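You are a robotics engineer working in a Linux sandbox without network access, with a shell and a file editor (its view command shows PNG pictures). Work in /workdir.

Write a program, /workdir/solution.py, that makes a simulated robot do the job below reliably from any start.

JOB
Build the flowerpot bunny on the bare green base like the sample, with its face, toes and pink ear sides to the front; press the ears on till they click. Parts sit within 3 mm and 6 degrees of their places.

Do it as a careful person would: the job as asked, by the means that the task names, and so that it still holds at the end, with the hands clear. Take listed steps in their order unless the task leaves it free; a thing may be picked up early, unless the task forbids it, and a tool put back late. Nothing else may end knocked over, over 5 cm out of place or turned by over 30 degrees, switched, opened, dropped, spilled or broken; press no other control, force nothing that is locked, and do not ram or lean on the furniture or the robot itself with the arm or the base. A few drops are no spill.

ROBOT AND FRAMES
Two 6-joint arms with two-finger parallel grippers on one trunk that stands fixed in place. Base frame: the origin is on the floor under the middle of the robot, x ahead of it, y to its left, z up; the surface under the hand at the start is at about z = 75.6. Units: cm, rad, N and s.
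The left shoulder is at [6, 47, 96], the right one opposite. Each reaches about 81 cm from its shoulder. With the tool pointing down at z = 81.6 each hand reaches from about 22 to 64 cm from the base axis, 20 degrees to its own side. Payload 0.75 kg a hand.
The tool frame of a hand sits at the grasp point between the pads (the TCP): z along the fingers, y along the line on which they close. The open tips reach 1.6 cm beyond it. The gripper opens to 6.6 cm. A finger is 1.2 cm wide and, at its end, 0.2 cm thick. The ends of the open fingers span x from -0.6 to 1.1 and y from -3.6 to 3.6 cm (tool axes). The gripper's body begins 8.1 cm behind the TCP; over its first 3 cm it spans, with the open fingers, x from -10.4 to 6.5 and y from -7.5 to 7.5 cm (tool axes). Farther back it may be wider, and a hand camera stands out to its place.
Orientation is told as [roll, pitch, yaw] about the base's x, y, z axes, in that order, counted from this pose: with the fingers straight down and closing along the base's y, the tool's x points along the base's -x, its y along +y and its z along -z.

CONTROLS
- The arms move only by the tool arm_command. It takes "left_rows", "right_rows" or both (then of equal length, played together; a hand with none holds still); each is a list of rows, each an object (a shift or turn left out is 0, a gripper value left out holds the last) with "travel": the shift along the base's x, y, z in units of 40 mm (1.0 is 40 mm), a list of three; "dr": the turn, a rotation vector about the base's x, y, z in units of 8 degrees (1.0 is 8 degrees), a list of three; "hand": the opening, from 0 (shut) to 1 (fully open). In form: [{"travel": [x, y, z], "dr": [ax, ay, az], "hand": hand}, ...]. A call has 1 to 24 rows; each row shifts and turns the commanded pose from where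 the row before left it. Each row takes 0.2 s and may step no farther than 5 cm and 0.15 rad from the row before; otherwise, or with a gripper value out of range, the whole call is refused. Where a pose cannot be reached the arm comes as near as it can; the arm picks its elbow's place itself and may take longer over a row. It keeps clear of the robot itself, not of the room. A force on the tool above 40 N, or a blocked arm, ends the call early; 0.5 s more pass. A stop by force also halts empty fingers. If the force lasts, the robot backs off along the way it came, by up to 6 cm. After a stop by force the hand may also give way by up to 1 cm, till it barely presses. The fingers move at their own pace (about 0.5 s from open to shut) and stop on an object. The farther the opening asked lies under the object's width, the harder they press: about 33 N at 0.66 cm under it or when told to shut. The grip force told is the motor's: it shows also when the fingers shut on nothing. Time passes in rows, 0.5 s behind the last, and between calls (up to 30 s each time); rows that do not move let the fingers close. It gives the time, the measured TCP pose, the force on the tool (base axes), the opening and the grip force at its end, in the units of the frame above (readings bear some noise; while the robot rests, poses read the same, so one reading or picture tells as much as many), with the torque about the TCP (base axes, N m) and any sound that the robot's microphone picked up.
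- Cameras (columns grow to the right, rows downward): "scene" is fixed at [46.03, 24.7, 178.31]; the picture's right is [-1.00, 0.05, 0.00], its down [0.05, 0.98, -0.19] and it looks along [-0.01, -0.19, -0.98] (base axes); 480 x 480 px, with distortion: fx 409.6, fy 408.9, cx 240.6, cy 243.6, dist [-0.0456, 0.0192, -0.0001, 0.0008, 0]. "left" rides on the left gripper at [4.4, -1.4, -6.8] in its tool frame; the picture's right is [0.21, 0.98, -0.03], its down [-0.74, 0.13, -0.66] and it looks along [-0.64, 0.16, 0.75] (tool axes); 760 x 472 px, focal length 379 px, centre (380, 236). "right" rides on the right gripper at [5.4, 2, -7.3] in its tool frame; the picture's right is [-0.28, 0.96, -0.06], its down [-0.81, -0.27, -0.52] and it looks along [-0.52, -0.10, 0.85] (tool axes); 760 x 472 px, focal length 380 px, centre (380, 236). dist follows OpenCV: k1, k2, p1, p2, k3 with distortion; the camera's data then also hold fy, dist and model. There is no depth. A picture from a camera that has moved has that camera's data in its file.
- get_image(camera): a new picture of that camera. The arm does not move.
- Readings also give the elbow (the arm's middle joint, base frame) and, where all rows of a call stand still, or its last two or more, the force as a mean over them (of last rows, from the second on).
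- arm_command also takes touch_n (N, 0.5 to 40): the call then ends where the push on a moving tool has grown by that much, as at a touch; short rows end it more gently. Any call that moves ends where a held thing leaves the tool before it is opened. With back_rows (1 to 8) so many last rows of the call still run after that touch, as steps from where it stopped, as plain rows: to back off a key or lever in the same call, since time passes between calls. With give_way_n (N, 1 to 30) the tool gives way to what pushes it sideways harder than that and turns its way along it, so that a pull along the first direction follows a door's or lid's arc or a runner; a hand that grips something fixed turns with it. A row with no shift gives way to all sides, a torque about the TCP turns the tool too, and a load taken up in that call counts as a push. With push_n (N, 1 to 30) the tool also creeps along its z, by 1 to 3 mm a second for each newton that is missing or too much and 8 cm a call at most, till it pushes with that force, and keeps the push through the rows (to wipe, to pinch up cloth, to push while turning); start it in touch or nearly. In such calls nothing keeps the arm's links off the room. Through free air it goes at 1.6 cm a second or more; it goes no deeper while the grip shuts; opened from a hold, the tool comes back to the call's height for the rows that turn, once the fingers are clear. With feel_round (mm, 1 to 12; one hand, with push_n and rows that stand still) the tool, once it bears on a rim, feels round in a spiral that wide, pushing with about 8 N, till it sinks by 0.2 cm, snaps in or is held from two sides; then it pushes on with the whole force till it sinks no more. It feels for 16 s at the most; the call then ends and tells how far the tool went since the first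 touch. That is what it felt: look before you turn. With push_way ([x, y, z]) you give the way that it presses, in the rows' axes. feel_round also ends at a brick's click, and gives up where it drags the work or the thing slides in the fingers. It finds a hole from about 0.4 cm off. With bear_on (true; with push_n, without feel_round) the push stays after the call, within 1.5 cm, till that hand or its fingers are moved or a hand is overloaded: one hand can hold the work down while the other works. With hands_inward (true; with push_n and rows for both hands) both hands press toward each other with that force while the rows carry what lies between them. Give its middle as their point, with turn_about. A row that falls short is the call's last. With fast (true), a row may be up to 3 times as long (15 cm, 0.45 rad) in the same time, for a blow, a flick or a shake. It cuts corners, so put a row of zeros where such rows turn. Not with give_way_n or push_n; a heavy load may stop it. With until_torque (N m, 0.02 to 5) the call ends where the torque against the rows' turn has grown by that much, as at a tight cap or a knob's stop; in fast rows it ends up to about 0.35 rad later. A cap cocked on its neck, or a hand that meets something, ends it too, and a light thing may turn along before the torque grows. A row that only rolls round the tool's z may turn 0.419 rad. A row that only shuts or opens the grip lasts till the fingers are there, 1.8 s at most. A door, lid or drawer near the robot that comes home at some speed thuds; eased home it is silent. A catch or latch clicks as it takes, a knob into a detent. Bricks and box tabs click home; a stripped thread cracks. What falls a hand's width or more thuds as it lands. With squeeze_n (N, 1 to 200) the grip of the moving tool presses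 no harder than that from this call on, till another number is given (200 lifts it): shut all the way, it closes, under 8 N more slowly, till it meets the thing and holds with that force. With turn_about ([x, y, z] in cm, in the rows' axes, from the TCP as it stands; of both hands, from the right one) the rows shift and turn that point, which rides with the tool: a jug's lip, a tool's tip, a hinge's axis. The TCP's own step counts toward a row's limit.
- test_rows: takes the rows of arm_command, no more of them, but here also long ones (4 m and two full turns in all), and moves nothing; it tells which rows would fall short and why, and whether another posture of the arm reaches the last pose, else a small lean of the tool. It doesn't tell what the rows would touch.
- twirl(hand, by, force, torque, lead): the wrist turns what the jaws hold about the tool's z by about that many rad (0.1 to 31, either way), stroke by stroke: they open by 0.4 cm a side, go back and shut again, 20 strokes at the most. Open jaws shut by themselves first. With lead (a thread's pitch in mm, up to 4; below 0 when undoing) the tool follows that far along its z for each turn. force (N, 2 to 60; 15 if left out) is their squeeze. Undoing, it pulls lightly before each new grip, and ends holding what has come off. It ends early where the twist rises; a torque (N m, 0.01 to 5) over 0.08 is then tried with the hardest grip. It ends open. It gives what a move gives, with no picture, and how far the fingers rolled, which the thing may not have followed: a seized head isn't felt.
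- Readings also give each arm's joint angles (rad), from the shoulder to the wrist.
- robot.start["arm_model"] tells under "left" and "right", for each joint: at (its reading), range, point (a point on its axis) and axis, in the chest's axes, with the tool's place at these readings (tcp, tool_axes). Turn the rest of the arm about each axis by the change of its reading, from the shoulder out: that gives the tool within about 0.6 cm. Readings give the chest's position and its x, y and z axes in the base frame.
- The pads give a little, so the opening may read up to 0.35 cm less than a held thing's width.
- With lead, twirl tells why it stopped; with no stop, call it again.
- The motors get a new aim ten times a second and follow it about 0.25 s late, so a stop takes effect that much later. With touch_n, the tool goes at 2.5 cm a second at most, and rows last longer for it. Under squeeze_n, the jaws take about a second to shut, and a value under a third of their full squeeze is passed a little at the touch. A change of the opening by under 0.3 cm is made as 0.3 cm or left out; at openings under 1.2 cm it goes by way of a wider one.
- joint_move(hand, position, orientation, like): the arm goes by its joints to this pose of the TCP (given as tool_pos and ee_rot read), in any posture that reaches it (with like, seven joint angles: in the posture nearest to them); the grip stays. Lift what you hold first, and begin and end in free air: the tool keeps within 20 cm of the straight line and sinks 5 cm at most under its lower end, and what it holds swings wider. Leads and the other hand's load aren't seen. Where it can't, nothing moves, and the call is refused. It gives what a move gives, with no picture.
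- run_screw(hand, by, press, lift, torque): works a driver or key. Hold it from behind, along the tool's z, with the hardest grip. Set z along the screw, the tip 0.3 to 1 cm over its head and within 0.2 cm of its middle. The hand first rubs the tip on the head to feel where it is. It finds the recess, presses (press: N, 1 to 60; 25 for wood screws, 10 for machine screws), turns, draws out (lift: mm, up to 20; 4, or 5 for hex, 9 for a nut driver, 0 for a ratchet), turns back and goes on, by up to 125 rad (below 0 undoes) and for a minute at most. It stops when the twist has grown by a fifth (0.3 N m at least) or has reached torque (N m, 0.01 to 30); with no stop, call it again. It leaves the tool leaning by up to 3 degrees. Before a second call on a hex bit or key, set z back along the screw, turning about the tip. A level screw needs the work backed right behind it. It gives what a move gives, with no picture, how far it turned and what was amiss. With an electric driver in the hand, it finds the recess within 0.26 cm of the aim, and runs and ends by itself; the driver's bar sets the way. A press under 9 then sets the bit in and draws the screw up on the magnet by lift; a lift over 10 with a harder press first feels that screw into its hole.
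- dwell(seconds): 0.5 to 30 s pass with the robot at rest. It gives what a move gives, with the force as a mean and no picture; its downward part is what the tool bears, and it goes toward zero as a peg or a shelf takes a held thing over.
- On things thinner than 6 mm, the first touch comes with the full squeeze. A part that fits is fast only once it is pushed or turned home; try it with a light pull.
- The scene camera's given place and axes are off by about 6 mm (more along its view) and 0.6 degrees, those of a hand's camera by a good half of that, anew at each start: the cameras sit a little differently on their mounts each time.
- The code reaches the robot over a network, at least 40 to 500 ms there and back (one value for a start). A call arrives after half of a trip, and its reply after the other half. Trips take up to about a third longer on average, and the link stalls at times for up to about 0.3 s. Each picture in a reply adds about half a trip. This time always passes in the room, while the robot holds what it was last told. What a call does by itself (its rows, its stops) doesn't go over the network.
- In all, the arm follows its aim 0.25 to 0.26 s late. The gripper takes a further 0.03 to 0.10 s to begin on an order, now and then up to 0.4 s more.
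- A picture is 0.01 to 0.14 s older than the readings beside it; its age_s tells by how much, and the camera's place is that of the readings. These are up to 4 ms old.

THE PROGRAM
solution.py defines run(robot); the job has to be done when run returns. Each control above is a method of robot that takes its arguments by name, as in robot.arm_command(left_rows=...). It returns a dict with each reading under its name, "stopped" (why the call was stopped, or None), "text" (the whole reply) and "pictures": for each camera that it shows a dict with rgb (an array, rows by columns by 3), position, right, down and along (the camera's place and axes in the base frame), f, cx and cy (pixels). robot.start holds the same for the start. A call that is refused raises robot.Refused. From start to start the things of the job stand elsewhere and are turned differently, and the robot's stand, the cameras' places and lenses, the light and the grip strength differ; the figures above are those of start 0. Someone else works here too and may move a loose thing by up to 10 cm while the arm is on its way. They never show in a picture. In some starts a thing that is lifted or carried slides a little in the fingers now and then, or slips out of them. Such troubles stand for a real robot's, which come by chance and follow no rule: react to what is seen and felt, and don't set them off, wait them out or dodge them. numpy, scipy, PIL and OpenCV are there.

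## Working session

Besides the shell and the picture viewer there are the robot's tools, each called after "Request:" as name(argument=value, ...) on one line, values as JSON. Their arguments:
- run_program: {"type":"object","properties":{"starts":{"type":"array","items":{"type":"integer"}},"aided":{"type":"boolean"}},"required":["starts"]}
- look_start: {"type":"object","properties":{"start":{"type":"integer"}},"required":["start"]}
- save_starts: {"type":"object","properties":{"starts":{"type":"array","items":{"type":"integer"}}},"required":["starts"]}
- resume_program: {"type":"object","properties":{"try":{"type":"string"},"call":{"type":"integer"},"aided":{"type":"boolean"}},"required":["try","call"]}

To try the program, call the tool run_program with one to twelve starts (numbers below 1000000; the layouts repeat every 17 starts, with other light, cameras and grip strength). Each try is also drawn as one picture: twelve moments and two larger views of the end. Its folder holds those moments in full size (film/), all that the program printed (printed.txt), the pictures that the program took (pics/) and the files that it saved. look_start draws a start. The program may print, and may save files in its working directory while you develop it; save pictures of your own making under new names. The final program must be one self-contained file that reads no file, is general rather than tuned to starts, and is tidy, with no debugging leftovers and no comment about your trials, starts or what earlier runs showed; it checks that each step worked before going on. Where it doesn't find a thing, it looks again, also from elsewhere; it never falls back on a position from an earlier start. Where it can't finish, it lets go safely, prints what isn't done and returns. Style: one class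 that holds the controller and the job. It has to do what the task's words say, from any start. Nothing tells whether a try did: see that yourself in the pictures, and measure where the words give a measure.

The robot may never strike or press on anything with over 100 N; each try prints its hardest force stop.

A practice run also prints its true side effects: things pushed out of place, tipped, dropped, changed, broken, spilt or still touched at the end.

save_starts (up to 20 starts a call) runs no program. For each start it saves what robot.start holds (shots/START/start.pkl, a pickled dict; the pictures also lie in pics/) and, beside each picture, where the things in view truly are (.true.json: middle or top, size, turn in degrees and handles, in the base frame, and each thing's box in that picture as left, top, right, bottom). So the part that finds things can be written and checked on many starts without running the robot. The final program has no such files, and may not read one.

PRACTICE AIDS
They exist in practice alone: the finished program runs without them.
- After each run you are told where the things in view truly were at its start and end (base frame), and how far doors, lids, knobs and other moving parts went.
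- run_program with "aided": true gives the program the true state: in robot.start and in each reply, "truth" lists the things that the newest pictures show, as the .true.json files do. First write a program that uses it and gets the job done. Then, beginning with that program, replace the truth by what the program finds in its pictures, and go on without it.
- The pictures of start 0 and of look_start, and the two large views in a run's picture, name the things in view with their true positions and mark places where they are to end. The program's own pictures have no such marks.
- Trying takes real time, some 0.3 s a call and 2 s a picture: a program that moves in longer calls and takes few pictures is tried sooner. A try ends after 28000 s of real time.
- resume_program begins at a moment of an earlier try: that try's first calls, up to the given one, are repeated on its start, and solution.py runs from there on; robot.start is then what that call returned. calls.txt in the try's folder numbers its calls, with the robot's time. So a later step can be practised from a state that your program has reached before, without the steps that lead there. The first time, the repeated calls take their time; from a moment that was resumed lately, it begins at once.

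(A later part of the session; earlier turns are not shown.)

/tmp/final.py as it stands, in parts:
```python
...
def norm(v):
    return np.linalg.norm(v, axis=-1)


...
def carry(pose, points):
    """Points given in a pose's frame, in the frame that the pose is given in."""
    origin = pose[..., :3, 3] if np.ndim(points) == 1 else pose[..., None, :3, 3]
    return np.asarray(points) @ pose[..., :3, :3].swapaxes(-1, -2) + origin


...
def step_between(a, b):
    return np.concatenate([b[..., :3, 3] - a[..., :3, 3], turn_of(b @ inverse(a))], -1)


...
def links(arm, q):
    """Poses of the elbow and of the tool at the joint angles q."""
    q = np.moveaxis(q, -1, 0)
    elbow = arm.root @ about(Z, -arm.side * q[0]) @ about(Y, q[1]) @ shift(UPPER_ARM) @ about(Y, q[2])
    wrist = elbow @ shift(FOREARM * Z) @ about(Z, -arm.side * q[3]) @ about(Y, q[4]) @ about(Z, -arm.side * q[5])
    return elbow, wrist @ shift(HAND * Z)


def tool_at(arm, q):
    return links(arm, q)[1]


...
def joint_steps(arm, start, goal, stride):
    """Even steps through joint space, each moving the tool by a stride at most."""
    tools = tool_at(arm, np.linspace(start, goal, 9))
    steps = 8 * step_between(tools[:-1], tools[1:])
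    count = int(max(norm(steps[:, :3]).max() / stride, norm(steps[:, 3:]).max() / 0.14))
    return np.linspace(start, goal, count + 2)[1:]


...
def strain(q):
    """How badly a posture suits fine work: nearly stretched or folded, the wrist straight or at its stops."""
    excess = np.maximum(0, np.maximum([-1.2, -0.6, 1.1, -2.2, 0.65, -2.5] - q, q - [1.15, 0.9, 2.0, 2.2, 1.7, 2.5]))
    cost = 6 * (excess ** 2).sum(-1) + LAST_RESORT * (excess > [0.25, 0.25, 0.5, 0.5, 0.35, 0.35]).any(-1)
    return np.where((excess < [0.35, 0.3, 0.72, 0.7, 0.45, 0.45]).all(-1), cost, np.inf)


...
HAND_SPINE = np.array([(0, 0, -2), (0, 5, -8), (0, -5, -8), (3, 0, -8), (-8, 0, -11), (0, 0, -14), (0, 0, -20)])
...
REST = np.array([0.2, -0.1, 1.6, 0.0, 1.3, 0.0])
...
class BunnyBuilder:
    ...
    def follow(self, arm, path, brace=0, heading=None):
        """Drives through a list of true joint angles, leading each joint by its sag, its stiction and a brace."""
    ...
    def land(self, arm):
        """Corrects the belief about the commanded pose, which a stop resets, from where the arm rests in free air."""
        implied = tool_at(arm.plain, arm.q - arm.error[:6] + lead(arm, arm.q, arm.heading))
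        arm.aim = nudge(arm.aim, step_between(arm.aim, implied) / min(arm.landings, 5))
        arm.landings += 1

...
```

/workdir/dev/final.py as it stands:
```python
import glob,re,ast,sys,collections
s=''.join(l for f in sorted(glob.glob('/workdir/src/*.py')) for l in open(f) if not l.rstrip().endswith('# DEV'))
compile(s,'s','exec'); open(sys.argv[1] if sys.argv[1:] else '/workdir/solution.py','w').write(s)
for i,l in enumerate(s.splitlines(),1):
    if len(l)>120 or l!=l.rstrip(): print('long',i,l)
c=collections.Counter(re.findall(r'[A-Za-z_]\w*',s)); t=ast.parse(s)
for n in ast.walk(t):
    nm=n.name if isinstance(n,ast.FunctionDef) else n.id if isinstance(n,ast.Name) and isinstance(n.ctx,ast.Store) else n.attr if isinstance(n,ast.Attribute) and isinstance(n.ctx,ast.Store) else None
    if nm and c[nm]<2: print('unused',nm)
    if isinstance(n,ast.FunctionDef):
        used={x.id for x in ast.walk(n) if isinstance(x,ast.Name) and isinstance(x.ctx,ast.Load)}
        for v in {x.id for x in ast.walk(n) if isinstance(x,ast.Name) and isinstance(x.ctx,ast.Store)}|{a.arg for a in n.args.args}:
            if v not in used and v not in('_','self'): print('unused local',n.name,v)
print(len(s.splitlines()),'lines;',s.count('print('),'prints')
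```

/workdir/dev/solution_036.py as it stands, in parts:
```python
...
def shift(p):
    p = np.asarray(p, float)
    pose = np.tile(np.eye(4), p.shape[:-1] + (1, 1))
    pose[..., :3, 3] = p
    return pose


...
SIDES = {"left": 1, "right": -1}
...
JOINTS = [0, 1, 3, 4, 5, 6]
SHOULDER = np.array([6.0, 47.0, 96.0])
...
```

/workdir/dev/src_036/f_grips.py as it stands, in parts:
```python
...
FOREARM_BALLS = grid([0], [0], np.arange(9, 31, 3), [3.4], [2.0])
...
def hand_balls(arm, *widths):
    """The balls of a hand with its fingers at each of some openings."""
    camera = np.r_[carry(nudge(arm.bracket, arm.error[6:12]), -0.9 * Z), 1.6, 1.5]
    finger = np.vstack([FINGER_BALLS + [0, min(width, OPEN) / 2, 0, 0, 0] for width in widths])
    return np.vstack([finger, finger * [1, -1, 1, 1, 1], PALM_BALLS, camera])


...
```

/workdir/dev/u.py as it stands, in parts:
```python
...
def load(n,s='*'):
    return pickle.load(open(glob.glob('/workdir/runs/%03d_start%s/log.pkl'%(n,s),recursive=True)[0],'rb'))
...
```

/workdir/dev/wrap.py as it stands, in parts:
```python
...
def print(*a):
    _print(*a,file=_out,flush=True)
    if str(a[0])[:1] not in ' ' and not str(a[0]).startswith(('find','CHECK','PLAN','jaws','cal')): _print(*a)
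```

```bash
cd /workdir && grep -n "HAND_SPINE\|FOREARM_BALLS\|^REST\|^TRUNK" src/*.py | head; grep -n "def crowding" -A8 src/*.py; grep -n "def hand_balls" -A22 src/*.py; grep -n "def arm_blockers" -A14 src/*.py;  grep -n "def links" -A16 src/*.py; cat dev/env.py; cat > solution.py <<'EOF'
import pickle
def run(robot):
    s={k:v for k,v in robot.start.items() if k!='pictures'}
    pickle.dump(s,open('s.pkl','wb'))
    print(s['text'][:1500])
EOF
```

```text
src/d_models.py:93:RESTS = {"base": [0 * X], "sample": [0 * X], "holder": [0 * X], "ruff": [0 * X], "carrot": [1.48 * X],
src/f_grips.py:18:FOREARM_BALLS = grid([0], [0], np.arange(9, 31, 3), [3.4], [2.0])
src/m_motion.py:6:TRUNK = 14, 105  # its front and its top
src/m_motion.py:16:HAND_SPINE = np.array([(0, 0, -2), (0, 5, -8), (0, -5, -8), (3, 0, -8), (-8, 0, -11), (0, 0, -14), (0, 0, -20)])
src/m_motion.py:23:REST = np.array([0.2, -0.1, 1.6, 0.0, 1.3, 0.0])
src/p_planning.py:26:            return np.concatenate([carry(tool, HAND_SPINE), carry(elbow, np.outer([8, 16, 24], Z))], -2)
src/p_planning.py:28:        return crowding(gaps - 9, 4.0) + self.cramp(links(arm, q)[0], FOREARM_BALLS, None)
src/p_planning.py:41:            cost[able] += self.cramp(links(arm, joints_for(arm, tools[able]))[0], FOREARM_BALLS, thing)
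src/f_grips.py:69:def crowding(gaps, wishes):
src/f_grips.py-70-    """The cost of the tightest of some gaps, given the gap that each ball likes to keep."""
src/f_grips.py-71-    tightness = np.maximum(0, (wishes - gaps) / (wishes + 0.1)).max(-1)
src/f_grips.py-72-    return np.where(tightness < 1, 2 * tightness ** 2, 100 * tightness)
src/f_grips.py:34:def hand_balls(arm, *widths):
src/f_grips.py-35-    """The balls of a hand with its fingers at each of some openings."""
src/f_grips.py-36-    camera = np.r_[carry(nudge(arm.bracket, arm.error[6:12]), -0.9 * Z), 1.6, 1.5]
src/f_grips.py-37-    finger = np.vstack([FINGER_BALLS + [0, min(width, OPEN) / 2, 0, 0, 0] for width in widths])
src/f_grips.py-38-    return np.vstack([finger, finger * [1, -1, 1, 1, 1], PALM_BALLS, camera])
src/f_grips.py-39-
src/f_grips.py-40-
src/f_grips.py-41-def grips_for(kind, scale):
src/f_grips.py-42-    """Tool poses in the frame of a thing, with the width and the drawback of each."""
src/f_grips.py-43-    leans = about(Y, np.radians(np.arange(0, 360, 10)))
src/f_grips.py-44-    poses = [shift([0, y * scale, z * scale]) @ about(unit(np.cross(Y, line)), np.arccos(line @ Y))
src/f_grips.py-45-             @ about(Z, flip) @ leans @ shift(-PINCH) for y, z, line, _, _ in PINCHES[kind] for flip in (0, np.pi)]
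src/f_grips.py-46-    widths, drawbacks = np.repeat([pinch[3:] for pinch in PINCHES[kind]], 2 * len(leans), 0).T
src/f_grips.py-47-    return np.vstack(poses), widths * scale, drawbacks
src/f_grips.py-48-
src/f_grips.py-49-
src/f_grips.py-50-def approaches(kind, pose, grips):
src/f_grips.py-51-    """Tool poses that lead to some grips on a thing, in a few variants, and the drawback of each variant.
src/f_grips.py-52-
src/f_grips.py-53-    A hand that stands a little aside or askew pushes a slim thing into line as it shuts; the pot is alike all round.
src/f_grips.py-54-    """
src/f_grips.py-55-    if kind == "pot":
src/f_grips.py-56-        return pose @ about(Z, np.radians(range(0, 180, 15)))[:, None] @ grips, 0
src/e_vision.py:59:def arm_blockers(arm, q, width):
src/e_vision.py-60-    """What of an arm can stand in a camera's way, as (shape, pose, margin)."""
src/e_vision.py-61-    elbow, tool = links(arm, q)
src/e_vision.py-62-    jaws = [(jaw, tool @ shift(side * width / 2 * Y), 0.12) for jaw, side in zip(JAWS, (1, -1))]
src/e_vision.py-63-    return jaws + [(PALM, tool, 0.0), (SLEEVE, elbow, 0.0)]
src/e_vision.py-64-
src/e_vision.py-65-
src/e_vision.py-66-def free_pixels(view):
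src/e_vision.py-67-    free = np.ones(view.rgb.shape[:2], np.uint8)
src/e_vision.py-68-    for shape, pose, _ in view.blockers:
src/e_vision.py-69-        for hull in shape.hulls:
src/e_vision.py-70-            points = carry(pose, hull.points)
src/e_vision.py-71-            points = points[carry(inverse(view.camera), points)[:, 2] > 0.5]
src/e_vision.py-72-            if len(points) > 2:
src/e_vision.py-73-                cv2.fillConvexPoly(free, cv2.convexHull(project(view, points).astype(np.int32)), 0)
src/a_geometry.py:108:def links(arm, q):
src/a_geometry.py-109-    """Poses of the elbow and of the tool at the joint angles q."""
src/a_geometry.py-110-    q = np.moveaxis(q, -1, 0)
src/a_geometry.py-111-    elbow = arm.root @ about(Z, -arm.side * q[0]) @ about(Y, q[1]) @ shift(UPPER_ARM) @ about(Y, q[2])
src/a_geometry.py-112-    wrist = elbow @ shift(FOREARM * Z) @ about(Z, -arm.side * q[3]) @ about(Y, q[4]) @ about(Z, -arm.side * q[5])
src/a_geometry.py-113-    return elbow, wrist @ shift(HAND * Z)
src/a_geometry.py-114-
src/a_geometry.py-115-
src/a_geometry.py-116-def tool_at(arm, q):
src/a_geometry.py-117-    return links(arm, q)[1]
src/a_geometry.py-118-
src/a_geometry.py-119-
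src/a_geometry.py-120-def jacobian(arm, q):
src/a_geometry.py-121-    return step_between(tool_at(arm, q), tool_at(arm, q + 1e-5 * np.eye(6))).T / 1e-5
src/a_geometry.py-122-
src/a_geometry.py-123-
src/a_geometry.py-124-def joints_for(arm, tool):
import sys,time; sys.path.insert(0,'/workdir/dev')
from u import *
for f in sorted(glob.glob('/workdir/src/[a-l]*.py')): exec(compile(open(f).read(),f,'exec'))
open('/tmp/cls.py','w').write(''.join(open(f).read() for f in sorted(glob.glob('/workdir/src/[m-z]*.py'))))
exec(compile(open('/tmp/cls.py').read(),'/tmp/cls.py','exec'))
_support=support
def support(lines,thing=None,view=None): return _support([a for a in lines if (thing is None or a.thing is thing) and view in (None,a.view)])
np.set_printoptions(precision=3,suppress=True,linewidth=250)
RUNS=[(14,4),(14,13)]+[(15,s) for s in (102,103,104,105,107,108,109,110,111,112,113,114)]
def overlay(v,lines,centre,r,n=300,label=''):
    u=project(v,np.array(centre)[None])[0]; s=n/2/(r*v.focal/max(1,carry(inverse(v.camera),np.array(centre))[2]))
    im=cv2.warpAffine(v.rgb,np.array([[-s,0,n/2+s*u[0]],[0,-s,n/2+s*u[1]]]),(n,n),flags=cv2.INTER_CUBIC)
    for l in lines:
        for k,p in enumerate(l.pixels):
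            g=getattr(l,'good',None)
            cv2.circle(im,tuple(np.round((n/2-s*(p-u))*8).astype(int).tolist()),8,(0,255,255) if g is None or g[k] else (255,0,255),-1,cv2.LINE_AA,3)
    return cv2.putText(im,label,(3,13),0,.45,(255,255,0),1,cv2.LINE_AA)
```

Request:
resume_program(try="036_start202", call=290, aided=true)

```text
start 202: the program ran to its end; ended at 572 s after 0 calls; force stops 0; side effects: pb ear1 is still touched; picture: runs/037_start202/film.png
truly, at the start (base frame, cm): green plaster base middle [46.4, 3.4, 81.6], turned -72.0 degrees; wooden bunny paw middle [40.4, 37.7, 77.6], turned 29.0 degrees; wooden bunny paw middle [56.1, -1.5, 77.6], turned 156.0 degrees; flowered clay pot middle [53.3, 23.7, 79.4], turned 58.0 degrees; blue pleated ruff middle [47.6, 16.4, 77.3], turned 36.0 degrees; wooden bunny head middle [39.7, 24.5, 79.2], turned -164.0 degrees; wooden carrot ornament middle [56.5, -13.6, 77.5], turned 61.0 degrees; wooden bunny ear middle [43.2, -9.9, 81.3], turned 22.0 degrees; wooden bunny ear middle [42.4, -12.5, 81.3], turned -175.0 degrees; drying peg holder middle [42.4, -12.5, 78.0], turned -110.0 degrees; sample flowerpot bunny middle [55.1, -24.5, 86.6], turned -82.0 degrees; rubber stamp middle [64.9, -17.9, 78.2], turned -79.0 degrees; wooden gift tag middle [63.3, 3.0, 77.0], turned 12.0 degrees; ink pad middle [67.6, -7.2, 77.6], turned -109.0 degrees; soap pump middle [65.8, 17.9, 78.3], turned 99.0 degrees
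truly, at the end (base frame, cm): green plaster base middle [46.5, 3.4, 81.6], turned -70.0 degrees; wooden bunny paw middle [43.8, 0.7, 79.1], turned -70.0 degrees; wooden bunny paw middle [42.7, 3.6, 79.1], turned -70.0 degrees; flowered clay pot middle [47.7, 3.8, 81.0], turned 179.0 degrees; blue pleated ruff middle [47.7, 3.8, 84.0], turned 4.0 degrees; wooden bunny head middle [47.6, 3.8, 86.8], turned -70.0 degrees; wooden carrot ornament middle [56.5, -13.6, 77.5], turned 61.0 degrees; wooden bunny ear middle [43.2, -9.9, 81.3], turned 21.0 degrees; wooden bunny ear middle [37.0, -3.7, 84.8], turned -30.0 degrees; drying peg holder middle [42.3, -12.6, 78.0], turned -110.0 degrees; sample flowerpot bunny middle [55.1, -24.5, 86.6], turned -82.0 degrees; wooden gift tag middle [63.3, 3.0, 77.0], turned 12.0 degrees; ink pad middle [67.6, -7.2, 77.6], turned -109.0 degrees; rubber stamp middle [64.9, -17.9, 78.2], turned -79.0 degrees; ink pad lid middle [74.3, -9.5, 77.1], turned to 180.0 degrees (shut 0.0, open 180.0); top drawer unit drawer middle [58.0, -1.2, 51.2], slid to 0.0 (shut 0.0, open 45.5)
truly, parts that move: soap pump plunger slides from 0 (shut) to 12 (open) mm: -0 at the start, -0 to -0 on the way, -0 at the end; ink pad lid turns from 0 (shut) to 180 (open) degrees: 180 at the start, 180 to 180 on the way, 180 at the end; top drawer unit drawer slides from 0 (shut) to 455 (open) mm: 0 at the start, 0 to 0 on the way, 0 at the end
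time: 572.2
left_tool_pos: [36.15, -4.12, 86.26]
left_ee_rot: [-0.087, 0.539, 2.484]
left_contact_force: [0.0, 0.2, -4.2]
left_torque: [-0.07, -0.06, 0.02]
left_grip_width: 0.86
left_finger_force: 33.1
left_joint angles: [1.145, 0.677, 0.0, 1.318, -0.48, 0.757, -2.344]
left_elbow: [15.71, 25.71, 115.71]
right_tool_pos: [33.75, -7.4, 102.8]
right_ee_rot: [0.37, -0.595, 0.241]
right_contact_force: [0.7, -0.1, 2.8]
right_torque: [-0.1, 0.11, 0.0]
right_grip_width: 6.56
right_finger_force: 0.0
right_joint angles: [1.0, 0.028, 0.0, 1.799, -0.164, 0.641, 0.74]
right_elbow: [9.71, -41.29, 125.78]
right hand out of reach, approached as far as the arm can: row 17 (row 17: the arm would meet the other arm; short by 1.4 cm and 0.017 rad)
right joints allow a turn about the tool's z of: [2.094, 0.0]
chest position: [0.01, 0.01, 96.01]
chest axes: [[1.0, 0.0, 0.0], [0.0, 1.0, 0.0], [0.0, 0.0, 1.0]]
```

```bash
cd /workdir && cp dev/solution_036.py solution.py; sed -n 1,66p src/m_motion.py; sed -n 1,33p src/f_grips.py; sed -n 85,152p src/a_geometry.py; cat dev/u.py | head -40
```

```text
TABLE_GUESS = 75.6
AREA = (22, -58), (74, 52)
HUB = 40, 0  # the place that both arms reach best
OPEN, THIN = 6.6, 1.2
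TRUNK = 14, 105  # its front and its top
CLUTTER = 5  # the height up to which unknown things may lie on the table
REGRIP = 1.5
MOST_STEPS, MOST_SETBACKS = 80, 14
# How far above its seat a part passes the top of its peg, and how far above it the two begin to fit closely.
ENTRIES = {"paw": (0.72, 0.72), "carrot": (1.04, 1.04), "pot": (7.77, 3.2), "ruff": (2.76, 2.76), "head": (1.95, 1.95),
           "ear": (0.75, 0.75)}
# How far a seated part may shift, turn, rise and tilt.
LOOSE, SNUG = (0.08, 0.1, 0.03, 0.02), (0.03, 0.03, 0.03, 0.01)
CLOUD = 0.5 * np.vstack([np.eye(3), -np.eye(3)])
HAND_SPINE = np.array([(0, 0, -2), (0, 5, -8), (0, -5, -8), (3, 0, -8), (-8, 0, -11), (0, 0, -14), (0, 0, -20)])
SIZE_SPREAD = 0.04
VIEW_NOISE = np.array([0.03, 0.03, 0.03, 1e-3, 1e-3, 1e-3, 0.25])
SURE = 0.38  # the share of its outline that the pictures have to bear out for a part to count as found
SLACK = 0.12  # how far the two arms may disagree about a place
# Ever wider searches for a thing: the doubt about its pose, the reaches in pixels and the handicap.
SEARCHES = ((0.5, (4, 3), 0), (1, (16, 6, 3), 0.025), (3.5, (45, 16, 6, 3), 0.06))
REST = np.array([0.2, -0.1, 1.6, 0.0, 1.3, 0.0])
SURVEY = np.array([
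    [0.3, 0.1, 1.4, -0.3, 1.5, -1.1], [0.3, 0.3, 1.2, -0.3, 1.8, -0.4], [0.5, 0.3, 1.3, -0.1, 1.1, -2.5],
    [1.0, 0.5, 1.1, -0.9, 1.6, -2.3], [0.9, 0.5, 1.0, 0.0, 0.9, -1.9], [1.2, 0.2, 1.5, -0.7, 0.9, -1.9],
    [0.8, 0.3, 1.3, 0.7, 1.3, 0.7], [0.8, 0.4, 1.1, 0.4, 1.6, 1.0], [0.8, 0.3, 1.3, 0.6, 0.9, 1.6],
    [0.8, 0.0, 1.6, 0.2, 1.3, 2.0], [0.2, -0.2, 1.9, 0.7, 1.0, 2.2], [0.4, 0.1, 1.4, 0.2, 1.9, 0.6]])


class Setback(Exception):
    """A step did not come out as planned."""


class BunnyBuilder:
    def __init__(self, robot):
        self.robot = robot
        self.reply = robot.start
        self.random = np.random.default_rng(0)
        self.things, self.scale, self.table = [], 1.0, TABLE_GUESS
        self.arms = []
        for name, side in SIDES.items():
            model, picture = robot.start["arm_model"][name], robot.start["pictures"][name]
            tool = frame(model["tool_axes"], np.add(model["tcp"], robot.start["chest position"]))
            plain = Record(side=side, root=shift(SHOULDER * [1, side, 1]))
            self.arms.append(Record(
                **vars(plain), plain=plain, name=name, bracket=inverse(tool) @ camera_pose(picture),
                error=np.zeros(ERRORS), heading=np.zeros(6), aim=None, landings=0, load=None,
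                balance=np.ones(3, np.float32)))
        self.take_in(robot.start)

    # ------------------------------------------------------------ driving the arms

    def take_in(self, reply):
        """Notes a reply; the finer tool position sharpens the coarse joint readings."""
        self.reply = reply
        for arm in self.arms:
            if arm.load and arm.load.kind == "ear" and arm.load.goal:
                arm.load.clicked |= any(sound in str(reply.get("heard")) for sound in ("click", "snap"))
            q = np.array(reply[arm.name + "_joint angles"])[JOINTS]
            miss = reply[arm.name + "_tool_pos"] - tool_at(arm.plain, q)[:3, 3]
            arm.q = q + np.linalg.pinv(jacobian(arm, q)[:3]) @ miss + arm.error[:6]
            arm.tool = tool_at(arm, arm.q)
            arm.width, arm.squeeze = reply[arm.name + "_grip_width"], reply[arm.name + "_finger_force"]

    def command(self, arm, rows, **options):


# ---------------------------------------------------------------- grips and the room that a hand needs
# A ball is (x, y, z, radius, the gap that it likes to keep).

def finger_balls():
    depth, across = grid([0.1, 0.45, 0.85, 1.35, 2, 2.8, 3.8, 5, 6.4, 7.6], [0, 0.5, 1]).T
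    radius = 0.1 + 0.16 * depth
    x = (1 - across) * (-0.1 - 0.25 * depth) + across * (0.73 + 0.07 * depth)
    return np.c_[x, 0.1 + 0.26 * depth, 1.66 - depth, radius, 0.1 + 0.17 * depth]


FINGER_BALLS = finger_balls()
PALM_BALLS = np.vstack([grid([-1.8, 1.1], np.linspace(-6, 6, 7), [-8.4], [2.0], [1.5]),
                        grid([-0.7], [0], [-12, -15, -18, -21], [3.7], [1.5]),
                        grid([-5.5, -8, -10.2], [-0.8, 0.8], [-11.3], [2.5], [1.5]),
                        grid([3.5, 5.5], [0], [-10], [1.6], [1.5])])
FOREARM_BALLS = grid([0], [0], np.arange(9, 31, 3), [3.4], [2.0])
PINCH = np.array([0.31, 0, 1.16])
LEVEL_LINES = carry(about(Z, np.radians(range(0, 180, 15))), Y)
# Where each kind may be pinched: (y, z, the line on which the fingers close, width, drawback).
PINCHES = {"paw": [(0, 0.9, X, 2.22, 0), (0, 0.9, Y, 3.24, 0.3), (0, 0.5, Y, 3.24, 0.6), (0, 0.5, X, 2.22, 0.6)],
           "carrot": [(0.1, 3.5, X, 1.5, 0), (0.2, 0.8, X, 0.72, 1.5)],
           "pot": [(0, 0.9, X, 5.52, 0), (0, 2.4, X, 4.85, 1)],
           "ruff": [(0, 0.8, line, 4.72, 0) for line in LEVEL_LINES],
           "head": [*[(0, 1.9, line, 4.95, 0) for line in LEVEL_LINES],
                    *[(0, 1.9, unit(line + rise * Z), 4.95, 1) for line in LEVEL_LINES[::2] for rise in (0.6, -0.6)]],
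           "ear": [(0, 3.2, Y, 0.92, 0), *[(y, 3.0, X, 1.73, 1.5) for y in (0.3, -0.3)],
                   *[(y, 2.78, Z, 5.56, 3) for y in (0.25, -0.25)]]}
ROUND_KINDS = ("pot", "ruff", "carrot")
LAST_RESORT = 15  # the cost of a grip or posture that is taken only where there is no other


    return np.stack(np.meshgrid(*ranges, indexing="ij"), -1).reshape(-1, len(ranges))


def around(point, reach):
    """The low and the high corner of a square about a point, as seen from above."""
    return point[:2] - reach, point[:2] + reach


def thinned(points):
    return points[::1 + len(points) // 30]


# ---------------------------------------------------------------- the arms

SIDES = {"left": 1, "right": -1}
UPPER_ARM, FOREARM, HAND = np.array([5.955, 0, 30]), 30.0, 19.974
JOINTS = [0, 1, 3, 4, 5, 6]
SHOULDER = np.array([6.0, 47.0, 96.0])
STIFFNESS = np.array([100, 200, 225, 55, 70, 11]) * 100
SAG = np.array([0, 0.421, 0.34, 1.45, 1.22, 0]) * 1e-3
STICTION, LOADED_STICTION = np.array([[4.2, 0, 7.6, 2.1, 1.7, 5.4], [0, 0.26, 0, 0, 0, 0]]) * 1e-3


def links(arm, q):
    """Poses of the elbow and of the tool at the joint angles q."""
    q = np.moveaxis(q, -1, 0)
    elbow = arm.root @ about(Z, -arm.side * q[0]) @ about(Y, q[1]) @ shift(UPPER_ARM) @ about(Y, q[2])
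    wrist = elbow @ shift(FOREARM * Z) @ about(Z, -arm.side * q[3]) @ about(Y, q[4]) @ about(Z, -arm.side * q[5])
    return elbow, wrist @ shift(HAND * Z)


def tool_at(arm, q):
    return links(arm, q)[1]


def jacobian(arm, q):
    return step_between(tool_at(arm, q), tool_at(arm, q + 1e-5 * np.eye(6))).T / 1e-5


def joints_for(arm, tool):
    """Joint angles, elbow up, for a tool pose; out of reach the arm comes out stretched."""
    tool = inverse(arm.root) @ tool
    wrist = carry(tool, -HAND * Z)
    upper, crook = norm(UPPER_ARM), np.arctan2(UPPER_ARM[0], UPPER_ARM[2])
    bend = np.arccos(np.clip((norm(wrist) ** 2 - upper ** 2 - FOREARM ** 2) / (2 * upper * FOREARM), -1, 0.99))
    swing = np.arctan2(wrist[..., 1], wrist[..., 0])
    lean = (np.arctan2(norm(wrist[..., :2]), wrist[..., 2]) - crook
            - np.arctan2(FOREARM * np.sin(bend), upper + FOREARM * np.cos(bend)))
    rest = about(Y, -lean - bend - crook) @ about(Z, -swing) @ tool
    return np.stack([-arm.side * swing, lean, bend + crook, -arm.side * np.arctan2(rest[..., 1, 2], rest[..., 0, 2]),
                     np.arccos(np.clip(rest[..., 2, 2], -1, 1)),
                     -arm.side * np.arctan2(rest[..., 2, 1], -rest[..., 2, 0])], -1)


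def joint_steps(arm, start, goal, stride):
    """Even steps through joint space, each moving the tool by a stride at most."""
    tools = tool_at(arm, np.linspace(start, goal, 9))
    steps = 8 * step_between(tools[:-1], tools[1:])
    count = int(max(norm(steps[:, :3]).max() / stride, norm(steps[:, 3:]).max() / 0.14))
    return np.linspace(start, goal, count + 2)[1:]


def lead(arm, q, heading):
    """How far each joint's command has to run ahead of it, against the arm's weight and the joint's friction."""
    elbow, tool = links(arm, q + 1e-5 * np.eye(7, 6))
    height = 0.35 * elbow[:, 2, 3] + 0.6 * carry(tool, -HAND * Z)[:, 2] + 0.3 * tool[:, 2, 3]
    load = (height[:6] - height[6]) / 1e-5
    return SAG * load + (STICTION + LOADED_STICTION * abs(load)) * heading
import numpy as np, cv2, pickle, glob
def mont(ims,cols,name='v/a.png',s=1,rgb=True):
    ims=[cv2.resize(i,None,fx=s,fy=s,interpolation=cv2.INTER_AREA if s<1 else cv2.INTER_CUBIC) if s!=1 else i for i in ims]
    H=max(i.shape[0] for i in ims); W=max(i.shape[1] for i in ims)
    rows=(len(ims)+cols-1)//cols
    o=np.zeros((rows*H,cols*W,3),np.uint8)
    for k,i in enumerate(ims):
        if i.ndim==2: i=np.dstack([i]*3)
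        o[k//cols*H:k//cols*H+i.shape[0],k%cols*W:k%cols*W+i.shape[1]]=i
    cv2.imwrite('/workdir/'+name,o[...,::-1] if rgb else o)
def load(n,s='*'):
    return pickle.load(open(glob.glob('/workdir/runs/%03d_start%s/log.pkl'%(n,s),recursive=True)[0],'rb'))
import json, os
NAMES={'green plaster base':'base','wooden bunny paw':'paw','flowered clay pot':'pot','blue pleated ruff':'ruff','wooden bunny head':'head','wooden carrot ornament':'carrot','wooden bunny ear':'ear','sample flowerpot bunny':'sample','drying peg holder':'holder'}
def shot_truth(i):
    o={}
    for c in ['scene','left','right']:
        f=f'/workdir/shots/{i}/pics/000_{c}.true.json'
        if os.path.exists(f):
            for t in json.load(open(f))['things']:
                if 'size' in t: o[(t['name'],tuple(t['centre']))]=dict(t,kind=NAMES.get(t['name'],t['name']))
    return [o[k] for k in sorted(o)]
def plot(series,size=(420,300),title=''):
    W,H=size; im=np.full((H,W,3),255,np.uint8); cols=[(220,0,0),(0,150,0),(0,0,220),(200,120,0),(150,0,200),(0,160,160)]
    a=np.vstack([np.c_[x,y] for x,y in series]); lo=a.min(0); hi=a.max(0)+1e-9
    for k,(x,y) in enumerate(series):
        p=((np.c_[x,y]-lo)/(hi-lo)*[W-20,-(H-36)]+[10,H-10]).astype(np.int32)
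        cv2.polylines(im,[p],False,cols[k%6],1,cv2.LINE_AA)
        for q in p: cv2.circle(im,tuple(map(int,q)),1,cols[k%6],-1)
    cv2.putText(im,'%s x %.3g..%.3g y %.3g..%.3g'%(title,lo[0],hi[0],lo[1],hi[1]),(5,15),0,.45,(0,0,0),1,cv2.LINE_AA)
    return im
def load2(n,s='*',pics=True):
    d=glob.glob('/workdir/runs/%03d_start%s'%(n,s))[0]; L=pickle.load(open(d+'/log.pkl','rb'))
    if pics:
        fs=sorted([f for f in glob.glob(d+'/pics/*.png') if not os.path.basename(f).startswith('000_')],key=lambda f:int(os.path.basename(f).split('_')[0]))
        P=[p for n,k,r in L[1:] for p in r['pictures'].values()]
        assert len(P)==len(fs),(len(P),len(fs))
        for p,f in zip(P,fs): p['rgb']=np.ascontiguousarray(cv2.imread(f)[...,::-1])
    return L
```

```bash
cd /workdir && cat > dev/probe_meet.py <<'EOF'
import pickle,time
def run(robot):
    b=BunnyBuilder(robot); rng=np.random.default_rng(int(robot.start['left_tool_pos'][0]*100)); out=[]; t0=time.time()
    for arm in b.arms: b.follow(arm,list(joint_steps(arm,arm.q,REST,3.5)))
    def rnd(arm,c,spread):
        while True:
            q=rng.uniform([0.3,-0.2,0.7,-1.3,0.3,-2.6],[1.4,1.0,2.0,1.3,2.0,2.6],(2000,6))
            T=tool_at(arm,q); ok=np.isfinite(strain(q))&(T[:,2,3]>78)&(T[:,2,3]<108)&(T[:,0,3]>28)&(T[:,2,2]<-0.1)&(norm(carry(T,-10*Z)-c)<spread)
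            if ok.any(): return q[ok][0]
    def row(a,c):
        s=step_between(a,c); return {"travel":(s[:3]/4).tolist(),"dr":np.degrees(s[3:]/8).tolist()}
    while len(out)<500 and time.time()-t0<420:
        A,B=b.arms[::rng.choice([1,-1])]
        qa=rnd(A,np.array([42,0,100]),16); qb=rnd(B,carry(tool_at(A,qa),-12*Z),14)
        qs=np.linspace(REST,qb,200)
        def spine(o,a):
            e,t=links(o,a); return np.concatenate([carry(t,HAND_SPINE),carry(e,np.outer([8,16,24],Z))],-2)
        g=norm(spine(B,qs)[...,None,:]-spine(A,qa)).min((-1,-2))
        if g.min()>8 or g[0]<22: continue
        i0,i1=np.argmax(g<20),np.argmax(g<8)
        pa=[A.q]+list(np.linspace(REST,qa,4)[1:]); pb=[B.q]*4+[qs[i0//2]]+list(np.linspace(qs[i0],qs[i1],20)); pa+=[qa]*21
        rows={o.name+'_rows':[row(tool_at(o,u),tool_at(o,v)) for u,v in zip(p,p[1:])] for o,p in((A,pa),(B,pb))}
        try: r=robot.test_rows(**rows)
        except robot.Refused as e: print(e); continue
        out.append((A.name,qa,np.array(pb[1:]),r['text']))
    pickle.dump(out,open('meet.pkl','wb')); print(len(out),time.time()-t0); print(out[0][3][:700])
EOF
python3 dev/final.py /tmp/f.py >/dev/null; cat /tmp/f.py dev/probe_meet.py > solution.py
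```

```text
(no output)
```

Request:
run_program(starts=[202], aided=true)

```text
start 202: the program ran to its end; ended at 145 s after 502 calls; force stops 0; side effects: none; picture: runs/038_start202/film.png
truly, at the start (base frame, cm): green plaster base middle [46.4, 3.4, 81.6], turned -72.0 degrees; wooden bunny paw middle [40.4, 37.7, 77.6], turned 29.0 degrees; wooden bunny paw middle [56.1, -1.5, 77.6], turned 156.0 degrees; flowered clay pot middle [53.3, 23.7, 79.4], turned 58.0 degrees; blue pleated ruff middle [47.6, 16.4, 77.3], turned 36.0 degrees; wooden bunny head middle [39.7, 24.5, 79.2], turned -164.0 degrees; wooden carrot ornament middle [56.5, -13.6, 77.5], turned 61.0 degrees; wooden bunny ear middle [43.2, -9.9, 81.3], turned 22.0 degrees; wooden bunny ear middle [42.4, -12.5, 81.3], turned -175.0 degrees; drying peg holder middle [42.4, -12.5, 78.0], turned -110.0 degrees; sample flowerpot bunny middle [55.1, -24.5, 86.6], turned -82.0 degrees; rubber stamp middle [64.9, -17.9, 78.2], turned -79.0 degrees; wooden gift tag middle [63.3, 3.0, 77.0], turned 12.0 degrees; ink pad middle [67.6, -7.2, 77.6], turned -109.0 degrees; soap pump middle [65.8, 17.9, 78.3], turned 99.0 degrees
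truly, at the end (base frame, cm): green plaster base middle [46.4, 3.4, 81.6], turned -72.0 degrees; wooden bunny paw middle [40.4, 37.7, 77.6], turned 29.0 degrees; wooden bunny paw middle [56.1, -1.5, 77.6], turned 156.0 degrees; flowered clay pot middle [53.3, 23.7, 79.4], turned 58.0 degrees; blue pleated ruff middle [47.6, 16.4, 77.3], turned 36.0 degrees; wooden bunny head middle [39.7, 24.5, 79.2], turned -164.0 degrees; wooden carrot ornament middle [56.5, -13.6, 77.5], turned 61.0 degrees; wooden bunny ear middle [43.2, -9.9, 81.3], turned 22.0 degrees; wooden bunny ear middle [42.4, -12.5, 81.3], turned -175.0 degrees; sample flowerpot bunny middle [55.1, -24.5, 86.6], turned -82.0 degrees; drying peg holder middle [42.4, -12.5, 78.0], turned -110.0 degrees; rubber stamp middle [64.9, -17.9, 78.2], turned -79.0 degrees
500 111.83528971672058
every row is in reach
```

```bash
cd /workdir && cp dev/solution_036.py solution.py; cat > dev/meet.py <<'EOF'
exec(open('dev/env.py').read())
import re,collections
D=pickle.load(open('runs/038_start202/meet.pkl','rb'))
arms={n:Record(side=s,root=shift(SHOULDER*[1,s,1]),name=n) for n,s in SIDES.items()}
def spine(o,a):
    e,t=links(o,a); return np.concatenate([carry(t,HAND_SPINE),carry(e,np.outer([8,16,24],Z))],-2)
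if __name__=='__main__':
    for d in D[1:5]: print(d[3][:420]); print()
    print(collections.Counter('meet' in d[3] for d in D))
    s=pickle.load(open('runs/037_start202/s.pkl','rb'))
    ql,qr=[np.array(s[n+'_joint angles'])[JOINTS] for n in SIDES]
    print(norm(spine(arms['left'],ql)[:,None]-spine(arms['right'],qr)).round(1))
EOF
python3 dev/meet.py
```

```text
every row is in reach

every row is in reach

every row is in reach

every row is in reach

Counter({False: 494, True: 6})
[[17.2 23.8 23.  22.2 28.8 28.6 34.5 52.1 45.2 38.8]
 [12.3 17.8 17.7 15.7 24.3 22.4 28.  45.  38.3 32. ]
 [15.1 20.4 22.5 20.8 25.8 26.8 32.7 52.2 44.8 37.7]
 [10.8 17.3 17.5 16.4 22.4 22.6 28.5 47.3 40.1 33.3]
 [18.4 21.4 25.2 21.6 29.6 27.8 33.2 50.9 44.  37.5]
 [10.3 13.8 17.7 14.4 21.2 20.5 26.1 45.5 38.1 31. ]
 [10.9 10.5 17.6 13.2 19.2 18.  23.2 43.1 35.5 28.3]
 [31.9 27.7 37.5 32.6 34.6 34.3 37.  55.2 48.2 41.6]
 [24.  20.4 29.9 25.  28.  27.5 30.9 50.  42.7 35.8]
 [16.4 13.9 22.7 17.9 22.3 21.5 25.8 45.6 38.2 30.9]]
```

```bash
cd /workdir && cat > dev/probe_meet.py <<'EOF'
import pickle,time
def run(robot):
    b=BunnyBuilder(robot); rng=np.random.default_rng(int(robot.start['left_tool_pos'][0]*100)); out=[]; t0=time.time()
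    for arm in b.arms: b.follow(arm,list(joint_steps(arm,arm.q,REST,3.5)))
    def rnd(arm,c,spread,low):
        for _ in range(20):
            q=rng.uniform([0.3,-0.4,0.5,-1.3,0.3,-2.6],[1.4,1.0,2.0,1.3,2.0,2.6],(2000,6))
            T=tool_at(arm,q); ok=(strain(q)<3)&(T[:,2,3]>low)&(T[:,0,3]>30)&(T[:,2,2]<-0.15)&(norm(carry(T,-10*Z)-c)<spread)
            if ok.any(): return q[ok][0]
    def row(a,c):
        s=step_between(a,c); return {"travel":(s[:3]/4).tolist(),"dr":np.degrees(s[3:]/8).tolist()}
    def spine(o,a):
        e,t=links(o,a); return np.concatenate([carry(t,HAND_SPINE),carry(e,np.outer([8,16,24],Z))],-2)
    for k in range(40):
        A,B=b.arms[::1 if k<20 else -1]
        if k==20: b.follow(B,list(joint_steps(B,B.q,REST,3.5)))
        qa=rnd(A,np.array([42,0,108]),12,101)
        try: b.follow(A,[*joint_steps(A,A.q,qa,3.5),qa]); b.land(A)
        except Setback as e: print(e)
        qa=A.q; n=0
        for _ in range(200):
            qb=rnd(B,carry(tool_at(A,qa),-12*Z),14,85)
            if qb is None: continue
            qs=np.linspace(B.q,qb,300)
            g=norm(spine(B,qs)[...,None,:]-spine(A,qa)).min((-1,-2))
            if g.min()>6 or g[0]<19: continue
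            i0,i1=np.argmax(g<18),np.argmax(g<6)
            pb=[B.q,qs[i0//2]]+list(np.linspace(qs[i0],qs[i1],23))
            try: r=robot.test_rows(**{B.name+'_rows':[row(tool_at(B,u),tool_at(B,v)) for u,v in zip(pb,pb[1:])]})
            except robot.Refused as e: print(e); continue
            out.append((A.name,qa,np.array(pb[1:]),r['text'])); n+=1
            if n==20: break
    pickle.dump(out,open('meet.pkl','wb')); print(len(out),time.time()-t0); print(out[0][3][:400])
EOF
python3 dev/final.py /tmp/f.py >/dev/null; cat /tmp/f.py dev/probe_meet.py > solution.py
```

```text
(no output)
```

Request:
run_program(starts=[202], aided=true)

```text
start 202: the program ran to its end; ended at 381 s after 849 calls; force stops 0; side effects: none; picture: runs/039_start202/film.png
truly, at the start (base frame, cm): green plaster base middle [46.4, 3.4, 81.6], turned -72.0 degrees; wooden bunny paw middle [40.4, 37.7, 77.6], turned 29.0 degrees; wooden bunny paw middle [56.1, -1.5, 77.6], turned 156.0 degrees; flowered clay pot middle [53.3, 23.7, 79.4], turned 58.0 degrees; blue pleated ruff middle [47.6, 16.4, 77.3], turned 36.0 degrees; wooden bunny head middle [39.7, 24.5, 79.2], turned -164.0 degrees; wooden carrot ornament middle [56.5, -13.6, 77.5], turned 61.0 degrees; wooden bunny ear middle [43.2, -9.9, 81.3], turned 22.0 degrees; wooden bunny ear middle [42.4, -12.5, 81.3], turned -175.0 degrees; drying peg holder middle [42.4, -12.5, 78.0], turned -110.0 degrees; sample flowerpot bunny middle [55.1, -24.5, 86.6], turned -82.0 degrees; rubber stamp middle [64.9, -17.9, 78.2], turned -79.0 degrees; wooden gift tag middle [63.3, 3.0, 77.0], turned 12.0 degrees; ink pad middle [67.6, -7.2, 77.6], turned -109.0 degrees; soap pump middle [65.8, 17.9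, 78.3], turned 99.0 degrees
truly, at the end (base frame, cm): green plaster base middle [46.4, 3.4, 81.6], turned -72.0 degrees; wooden bunny paw middle [40.4, 37.7, 77.6], turned 29.0 degrees; wooden bunny paw middle [56.1, -1.5, 77.6], turned 156.0 degrees; flowered clay pot middle [53.3, 23.7, 79.4], turned 58.0 degrees; blue pleated ruff middle [47.6, 16.4, 77.3], turned 36.0 degrees; wooden bunny head middle [39.7, 24.5, 79.2], turned -164.0 degrees; wooden carrot ornament middle [56.5, -13.6, 77.5], turned 61.0 degrees; wooden bunny ear middle [43.2, -9.9, 81.3], turned 22.0 degrees; wooden bunny ear middle [42.4, -12.5, 81.3], turned -175.0 degrees; drying peg holder middle [42.4, -12.5, 78.0], turned -110.0 degrees; sample flowerpot bunny middle [55.1, -24.5, 86.6], turned -82.0 degrees; rubber stamp middle [64.9, -17.9, 78.2], turned -79.0 degrees; ink pad middle [67.6, -7.2, 77.6], turned -109.0 degrees; wooden gift tag middle [63.3, 3.0, 77.0], turned 12.0 degrees; ink pad lid middle [74.3, -9.5, 77.1], turned to 180.0 degrees (shut 0.0, open 180.0); wooden plaque middle [74.2, -23.3, 77.2], turned -80.0 degrees
truly, parts that move: ink pad lid turns from 0 (shut) to 180 (open) degrees: 180 at the start, 180 to 180 on the way, 180 at the end; soap pump plunger slides from 0 (shut) to 12 (open) mm: -0 at the start, -0 to -0 on the way, -0 at the end
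800 221.46515250205994
every row is in reach
```

```bash
cd /workdir && cp dev/solution_036.py solution.py; ls runs | tail -3; cat > dev/meet.py <<'EOF'
exec(open('dev/env.py').read())
import re,collections
D=pickle.load(open('runs/039_start202/meet.pkl','rb'))
arms={n:Record(side=s,root=shift(SHOULDER*[1,s,1]),name=n) for n,s in SIDES.items()}
def spine(o,a):
    e,t=links(o,a); return np.concatenate([carry(t,HAND_SPINE),carry(e,np.outer([8,16,24],Z))],-2)
if __name__=='__main__':
    for d in [d for d in D if 'meet' in d[3]][:3]: print(d[3][:500]); print()
    print(collections.Counter('meet' in d[3] for d in D))
    print(collections.Counter(d[3][:22] for d in D).most_common(4))
EOF
python3 dev/meet.py
```

```text
037_start202
038_start202
039_start202
right hand would fall short: row 22, 23, 24 (row 22: the arm would meet the other arm; short by 1.2 cm and 0.017 rad; no clear posture reaches the last pose from here; it does with the tool turned by [0.401, -0.14, 0.314] rad about the base axes)

right hand would fall short: row 23, 24 (row 23: the arm would meet the other arm; short by 1.4 cm and 0.017 rad; no clear posture reaches the last pose from here; it does with the tool turned by [0.209, -0.035, 0.157] rad about the base axes)

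right hand would fall short: row 22, 23, 24 (row 22: the arm would meet the other arm; short by 1.2 cm and 0.035 rad; no clear posture reaches the last pose from here; it does with the tool turned by [0.175, -0.052, 0.192] rad about the base axes)

Counter({False: 748, True: 52})
[('every row is in reach', 748), ('left hand would fall s', 32), ('right hand would fall ', 20)]
```

```bash
cd /workdir && cat > dev/meet2.py <<'EOF'
__name__='x'
exec(open('dev/meet.py').read())
s=pickle.load(open('runs/037_start202/s.pkl','rb'))
ql,qr=[np.array(s[n+'_joint angles'])[JOINTS] for n in SIDES]
cases=[(arms['left'],ql,arms['right'],qr)]
for n,qa,pb,t in D:
    m=re.search(r'\(row (\d+): the arm would meet the other arm; short by ([\d.]+)',t)
    if m: cases.append((arms[n],qa,arms['right' if n=='left' else 'left'],pb[max(int(m[1])-3,0)]))
print(len(cases),collections.Counter(re.search(r'\(row \d+: ([^;]*)',d[3])[1] for d in D if '(row' in d[3]))
old=HAND_SPINE
for HAND_SPINE in (old,np.array([(0,2.5,-0.5),(0,-2.5,-0.5),(0,5,-8),(0,-5,-8),(5,0,-8),(-8,0,-11),(0,0,-14),(0,0,-20)])):
    G=[norm(spine(A,qa)[:,None]-spine(B,qb)) for A,qa,B,qb in cases]
    print(G[0].min().round(1),np.sort([g.min() for g in G])[::-1].round(1))
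    print([(g.min().round(1),tuple(map(int,np.unravel_index(g.argmin(),g.shape)))) for g in sorted(G,key=lambda g:-g.min())[:8]])
# real gaps with the detailed balls
L=load(35,185); st=L[0][2]
b=BunnyBuilder(Record(start=st)); AA={a.name:a for a in b.arms}
def balls(a,q,w):
    e,t=links(a,q); h=hand_balls(AA[a.name],w); return np.vstack([np.c_[carry(t,h[:,:3]),h[:,3]],np.c_[carry(e,FOREARM_BALLS[:,:3]),FOREARM_BALLS[:,3]]]),np.vstack([h[:,:3],FOREARM_BALLS[:,:3]])
o=[]
for i,(A,qa,B,qb) in enumerate(cases):
    (u,lu),(v,lv)=balls(A,qa,6.6 if i else .9),balls(B,qb,6.6); g=norm(u[:,None,:3]-v[:,:3])-u[:,None,3]-v[:,3]; j,k=np.unravel_index(g.argmin(),g.shape); o.append(g.min())
    if i==0 or g.min()>2.5: print(i,g.min().round(1),lu[j],lv[k])
print(np.sort(o).round(1))
EOF
python3 dev/meet2.py; grep -h "travel" runs/035_start*/out.txt | awk '{print $4}' | sort -n | awk '{a[NR]=$1} END{print NR, a[int(NR*.5)],a[int(NR*.9)],a[int(NR*.97)],a[int(NR*.99)],a[NR]}'
```

```text
53 Counter({'the arm would meet the other arm': 52})
10.3 [10.3  8.9  8.9  8.8  8.8  8.7  8.6  8.6  8.5  8.5  8.2  8.1  8.   8.   7.9  7.9  7.8  7.7  7.6  7.6  7.6  7.6  7.5  7.5  7.5  7.4  7.4  7.4  7.2  7.2  7.2  7.1  7.1  7.   7.   7.   7.   7.   7.   6.9  6.9  6.9  6.8  6.8  6.8  6.8  6.7  6.7  6.7
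  6.6  6.5  6.4  6.2]
[(np.float64(10.3), (5, 0)), (np.float64(8.9), (2, 9)), (np.float64(8.9), (1, 4)), (np.float64(8.8), (0, 2)), (np.float64(8.8), (4, 6)), (np.float64(8.7), (6, 3)), (np.float64(8.6), (2, 5)), (np.float64(8.6), (6, 3))]
7.9 [8.9 8.9 8.5 8.2 8.2 8.  7.9 7.7 7.7 7.6 7.6 7.5 7.5 7.4 7.4 7.3 7.3 7.2 7.2 7.1 7.  7.  6.9 6.8 6.8 6.7 6.7 6.7 6.7 6.6 6.6 6.3 6.2 6.2 6.2 5.9 5.9 5.9 5.8 5.7 5.6 5.4 5.3 5.3 5.2 5.2 5.  4.9 4.9 4.6 4.4 4.2 3.8]
[(np.float64(8.9), (3, 10)), (np.float64(8.9), (2, 5)), (np.float64(8.5), (6, 3)), (np.float64(8.2), (0, 4)), (np.float64(8.2), (6, 0)), (np.float64(8.0), (3, 7)), (np.float64(7.9), (6, 0)), (np.float64(7.7), (5, 6))]
0 2.4 [ -0.7   0.  -15. ] [0.737 3.426 1.56 ]
[-2.1 -2.  -1.6 -1.6 -1.5 -1.5 -1.4 -1.4 -1.4 -1.3 -1.3 -1.  -0.9 -0.8 -0.7 -0.7 -0.6 -0.6 -0.6 -0.5 -0.4 -0.4 -0.4 -0.3 -0.3 -0.2 -0.   0.   0.   0.2  0.2  0.3  0.3  0.3  0.4  0.4  0.4  0.4  0.5  0.5  0.5  0.6  0.9  1.   1.   1.1  1.4  1.6  1.6
  1.8  2.2  2.4  2.4]
771 1.1 2.4 4.0 7.0 12.5
```

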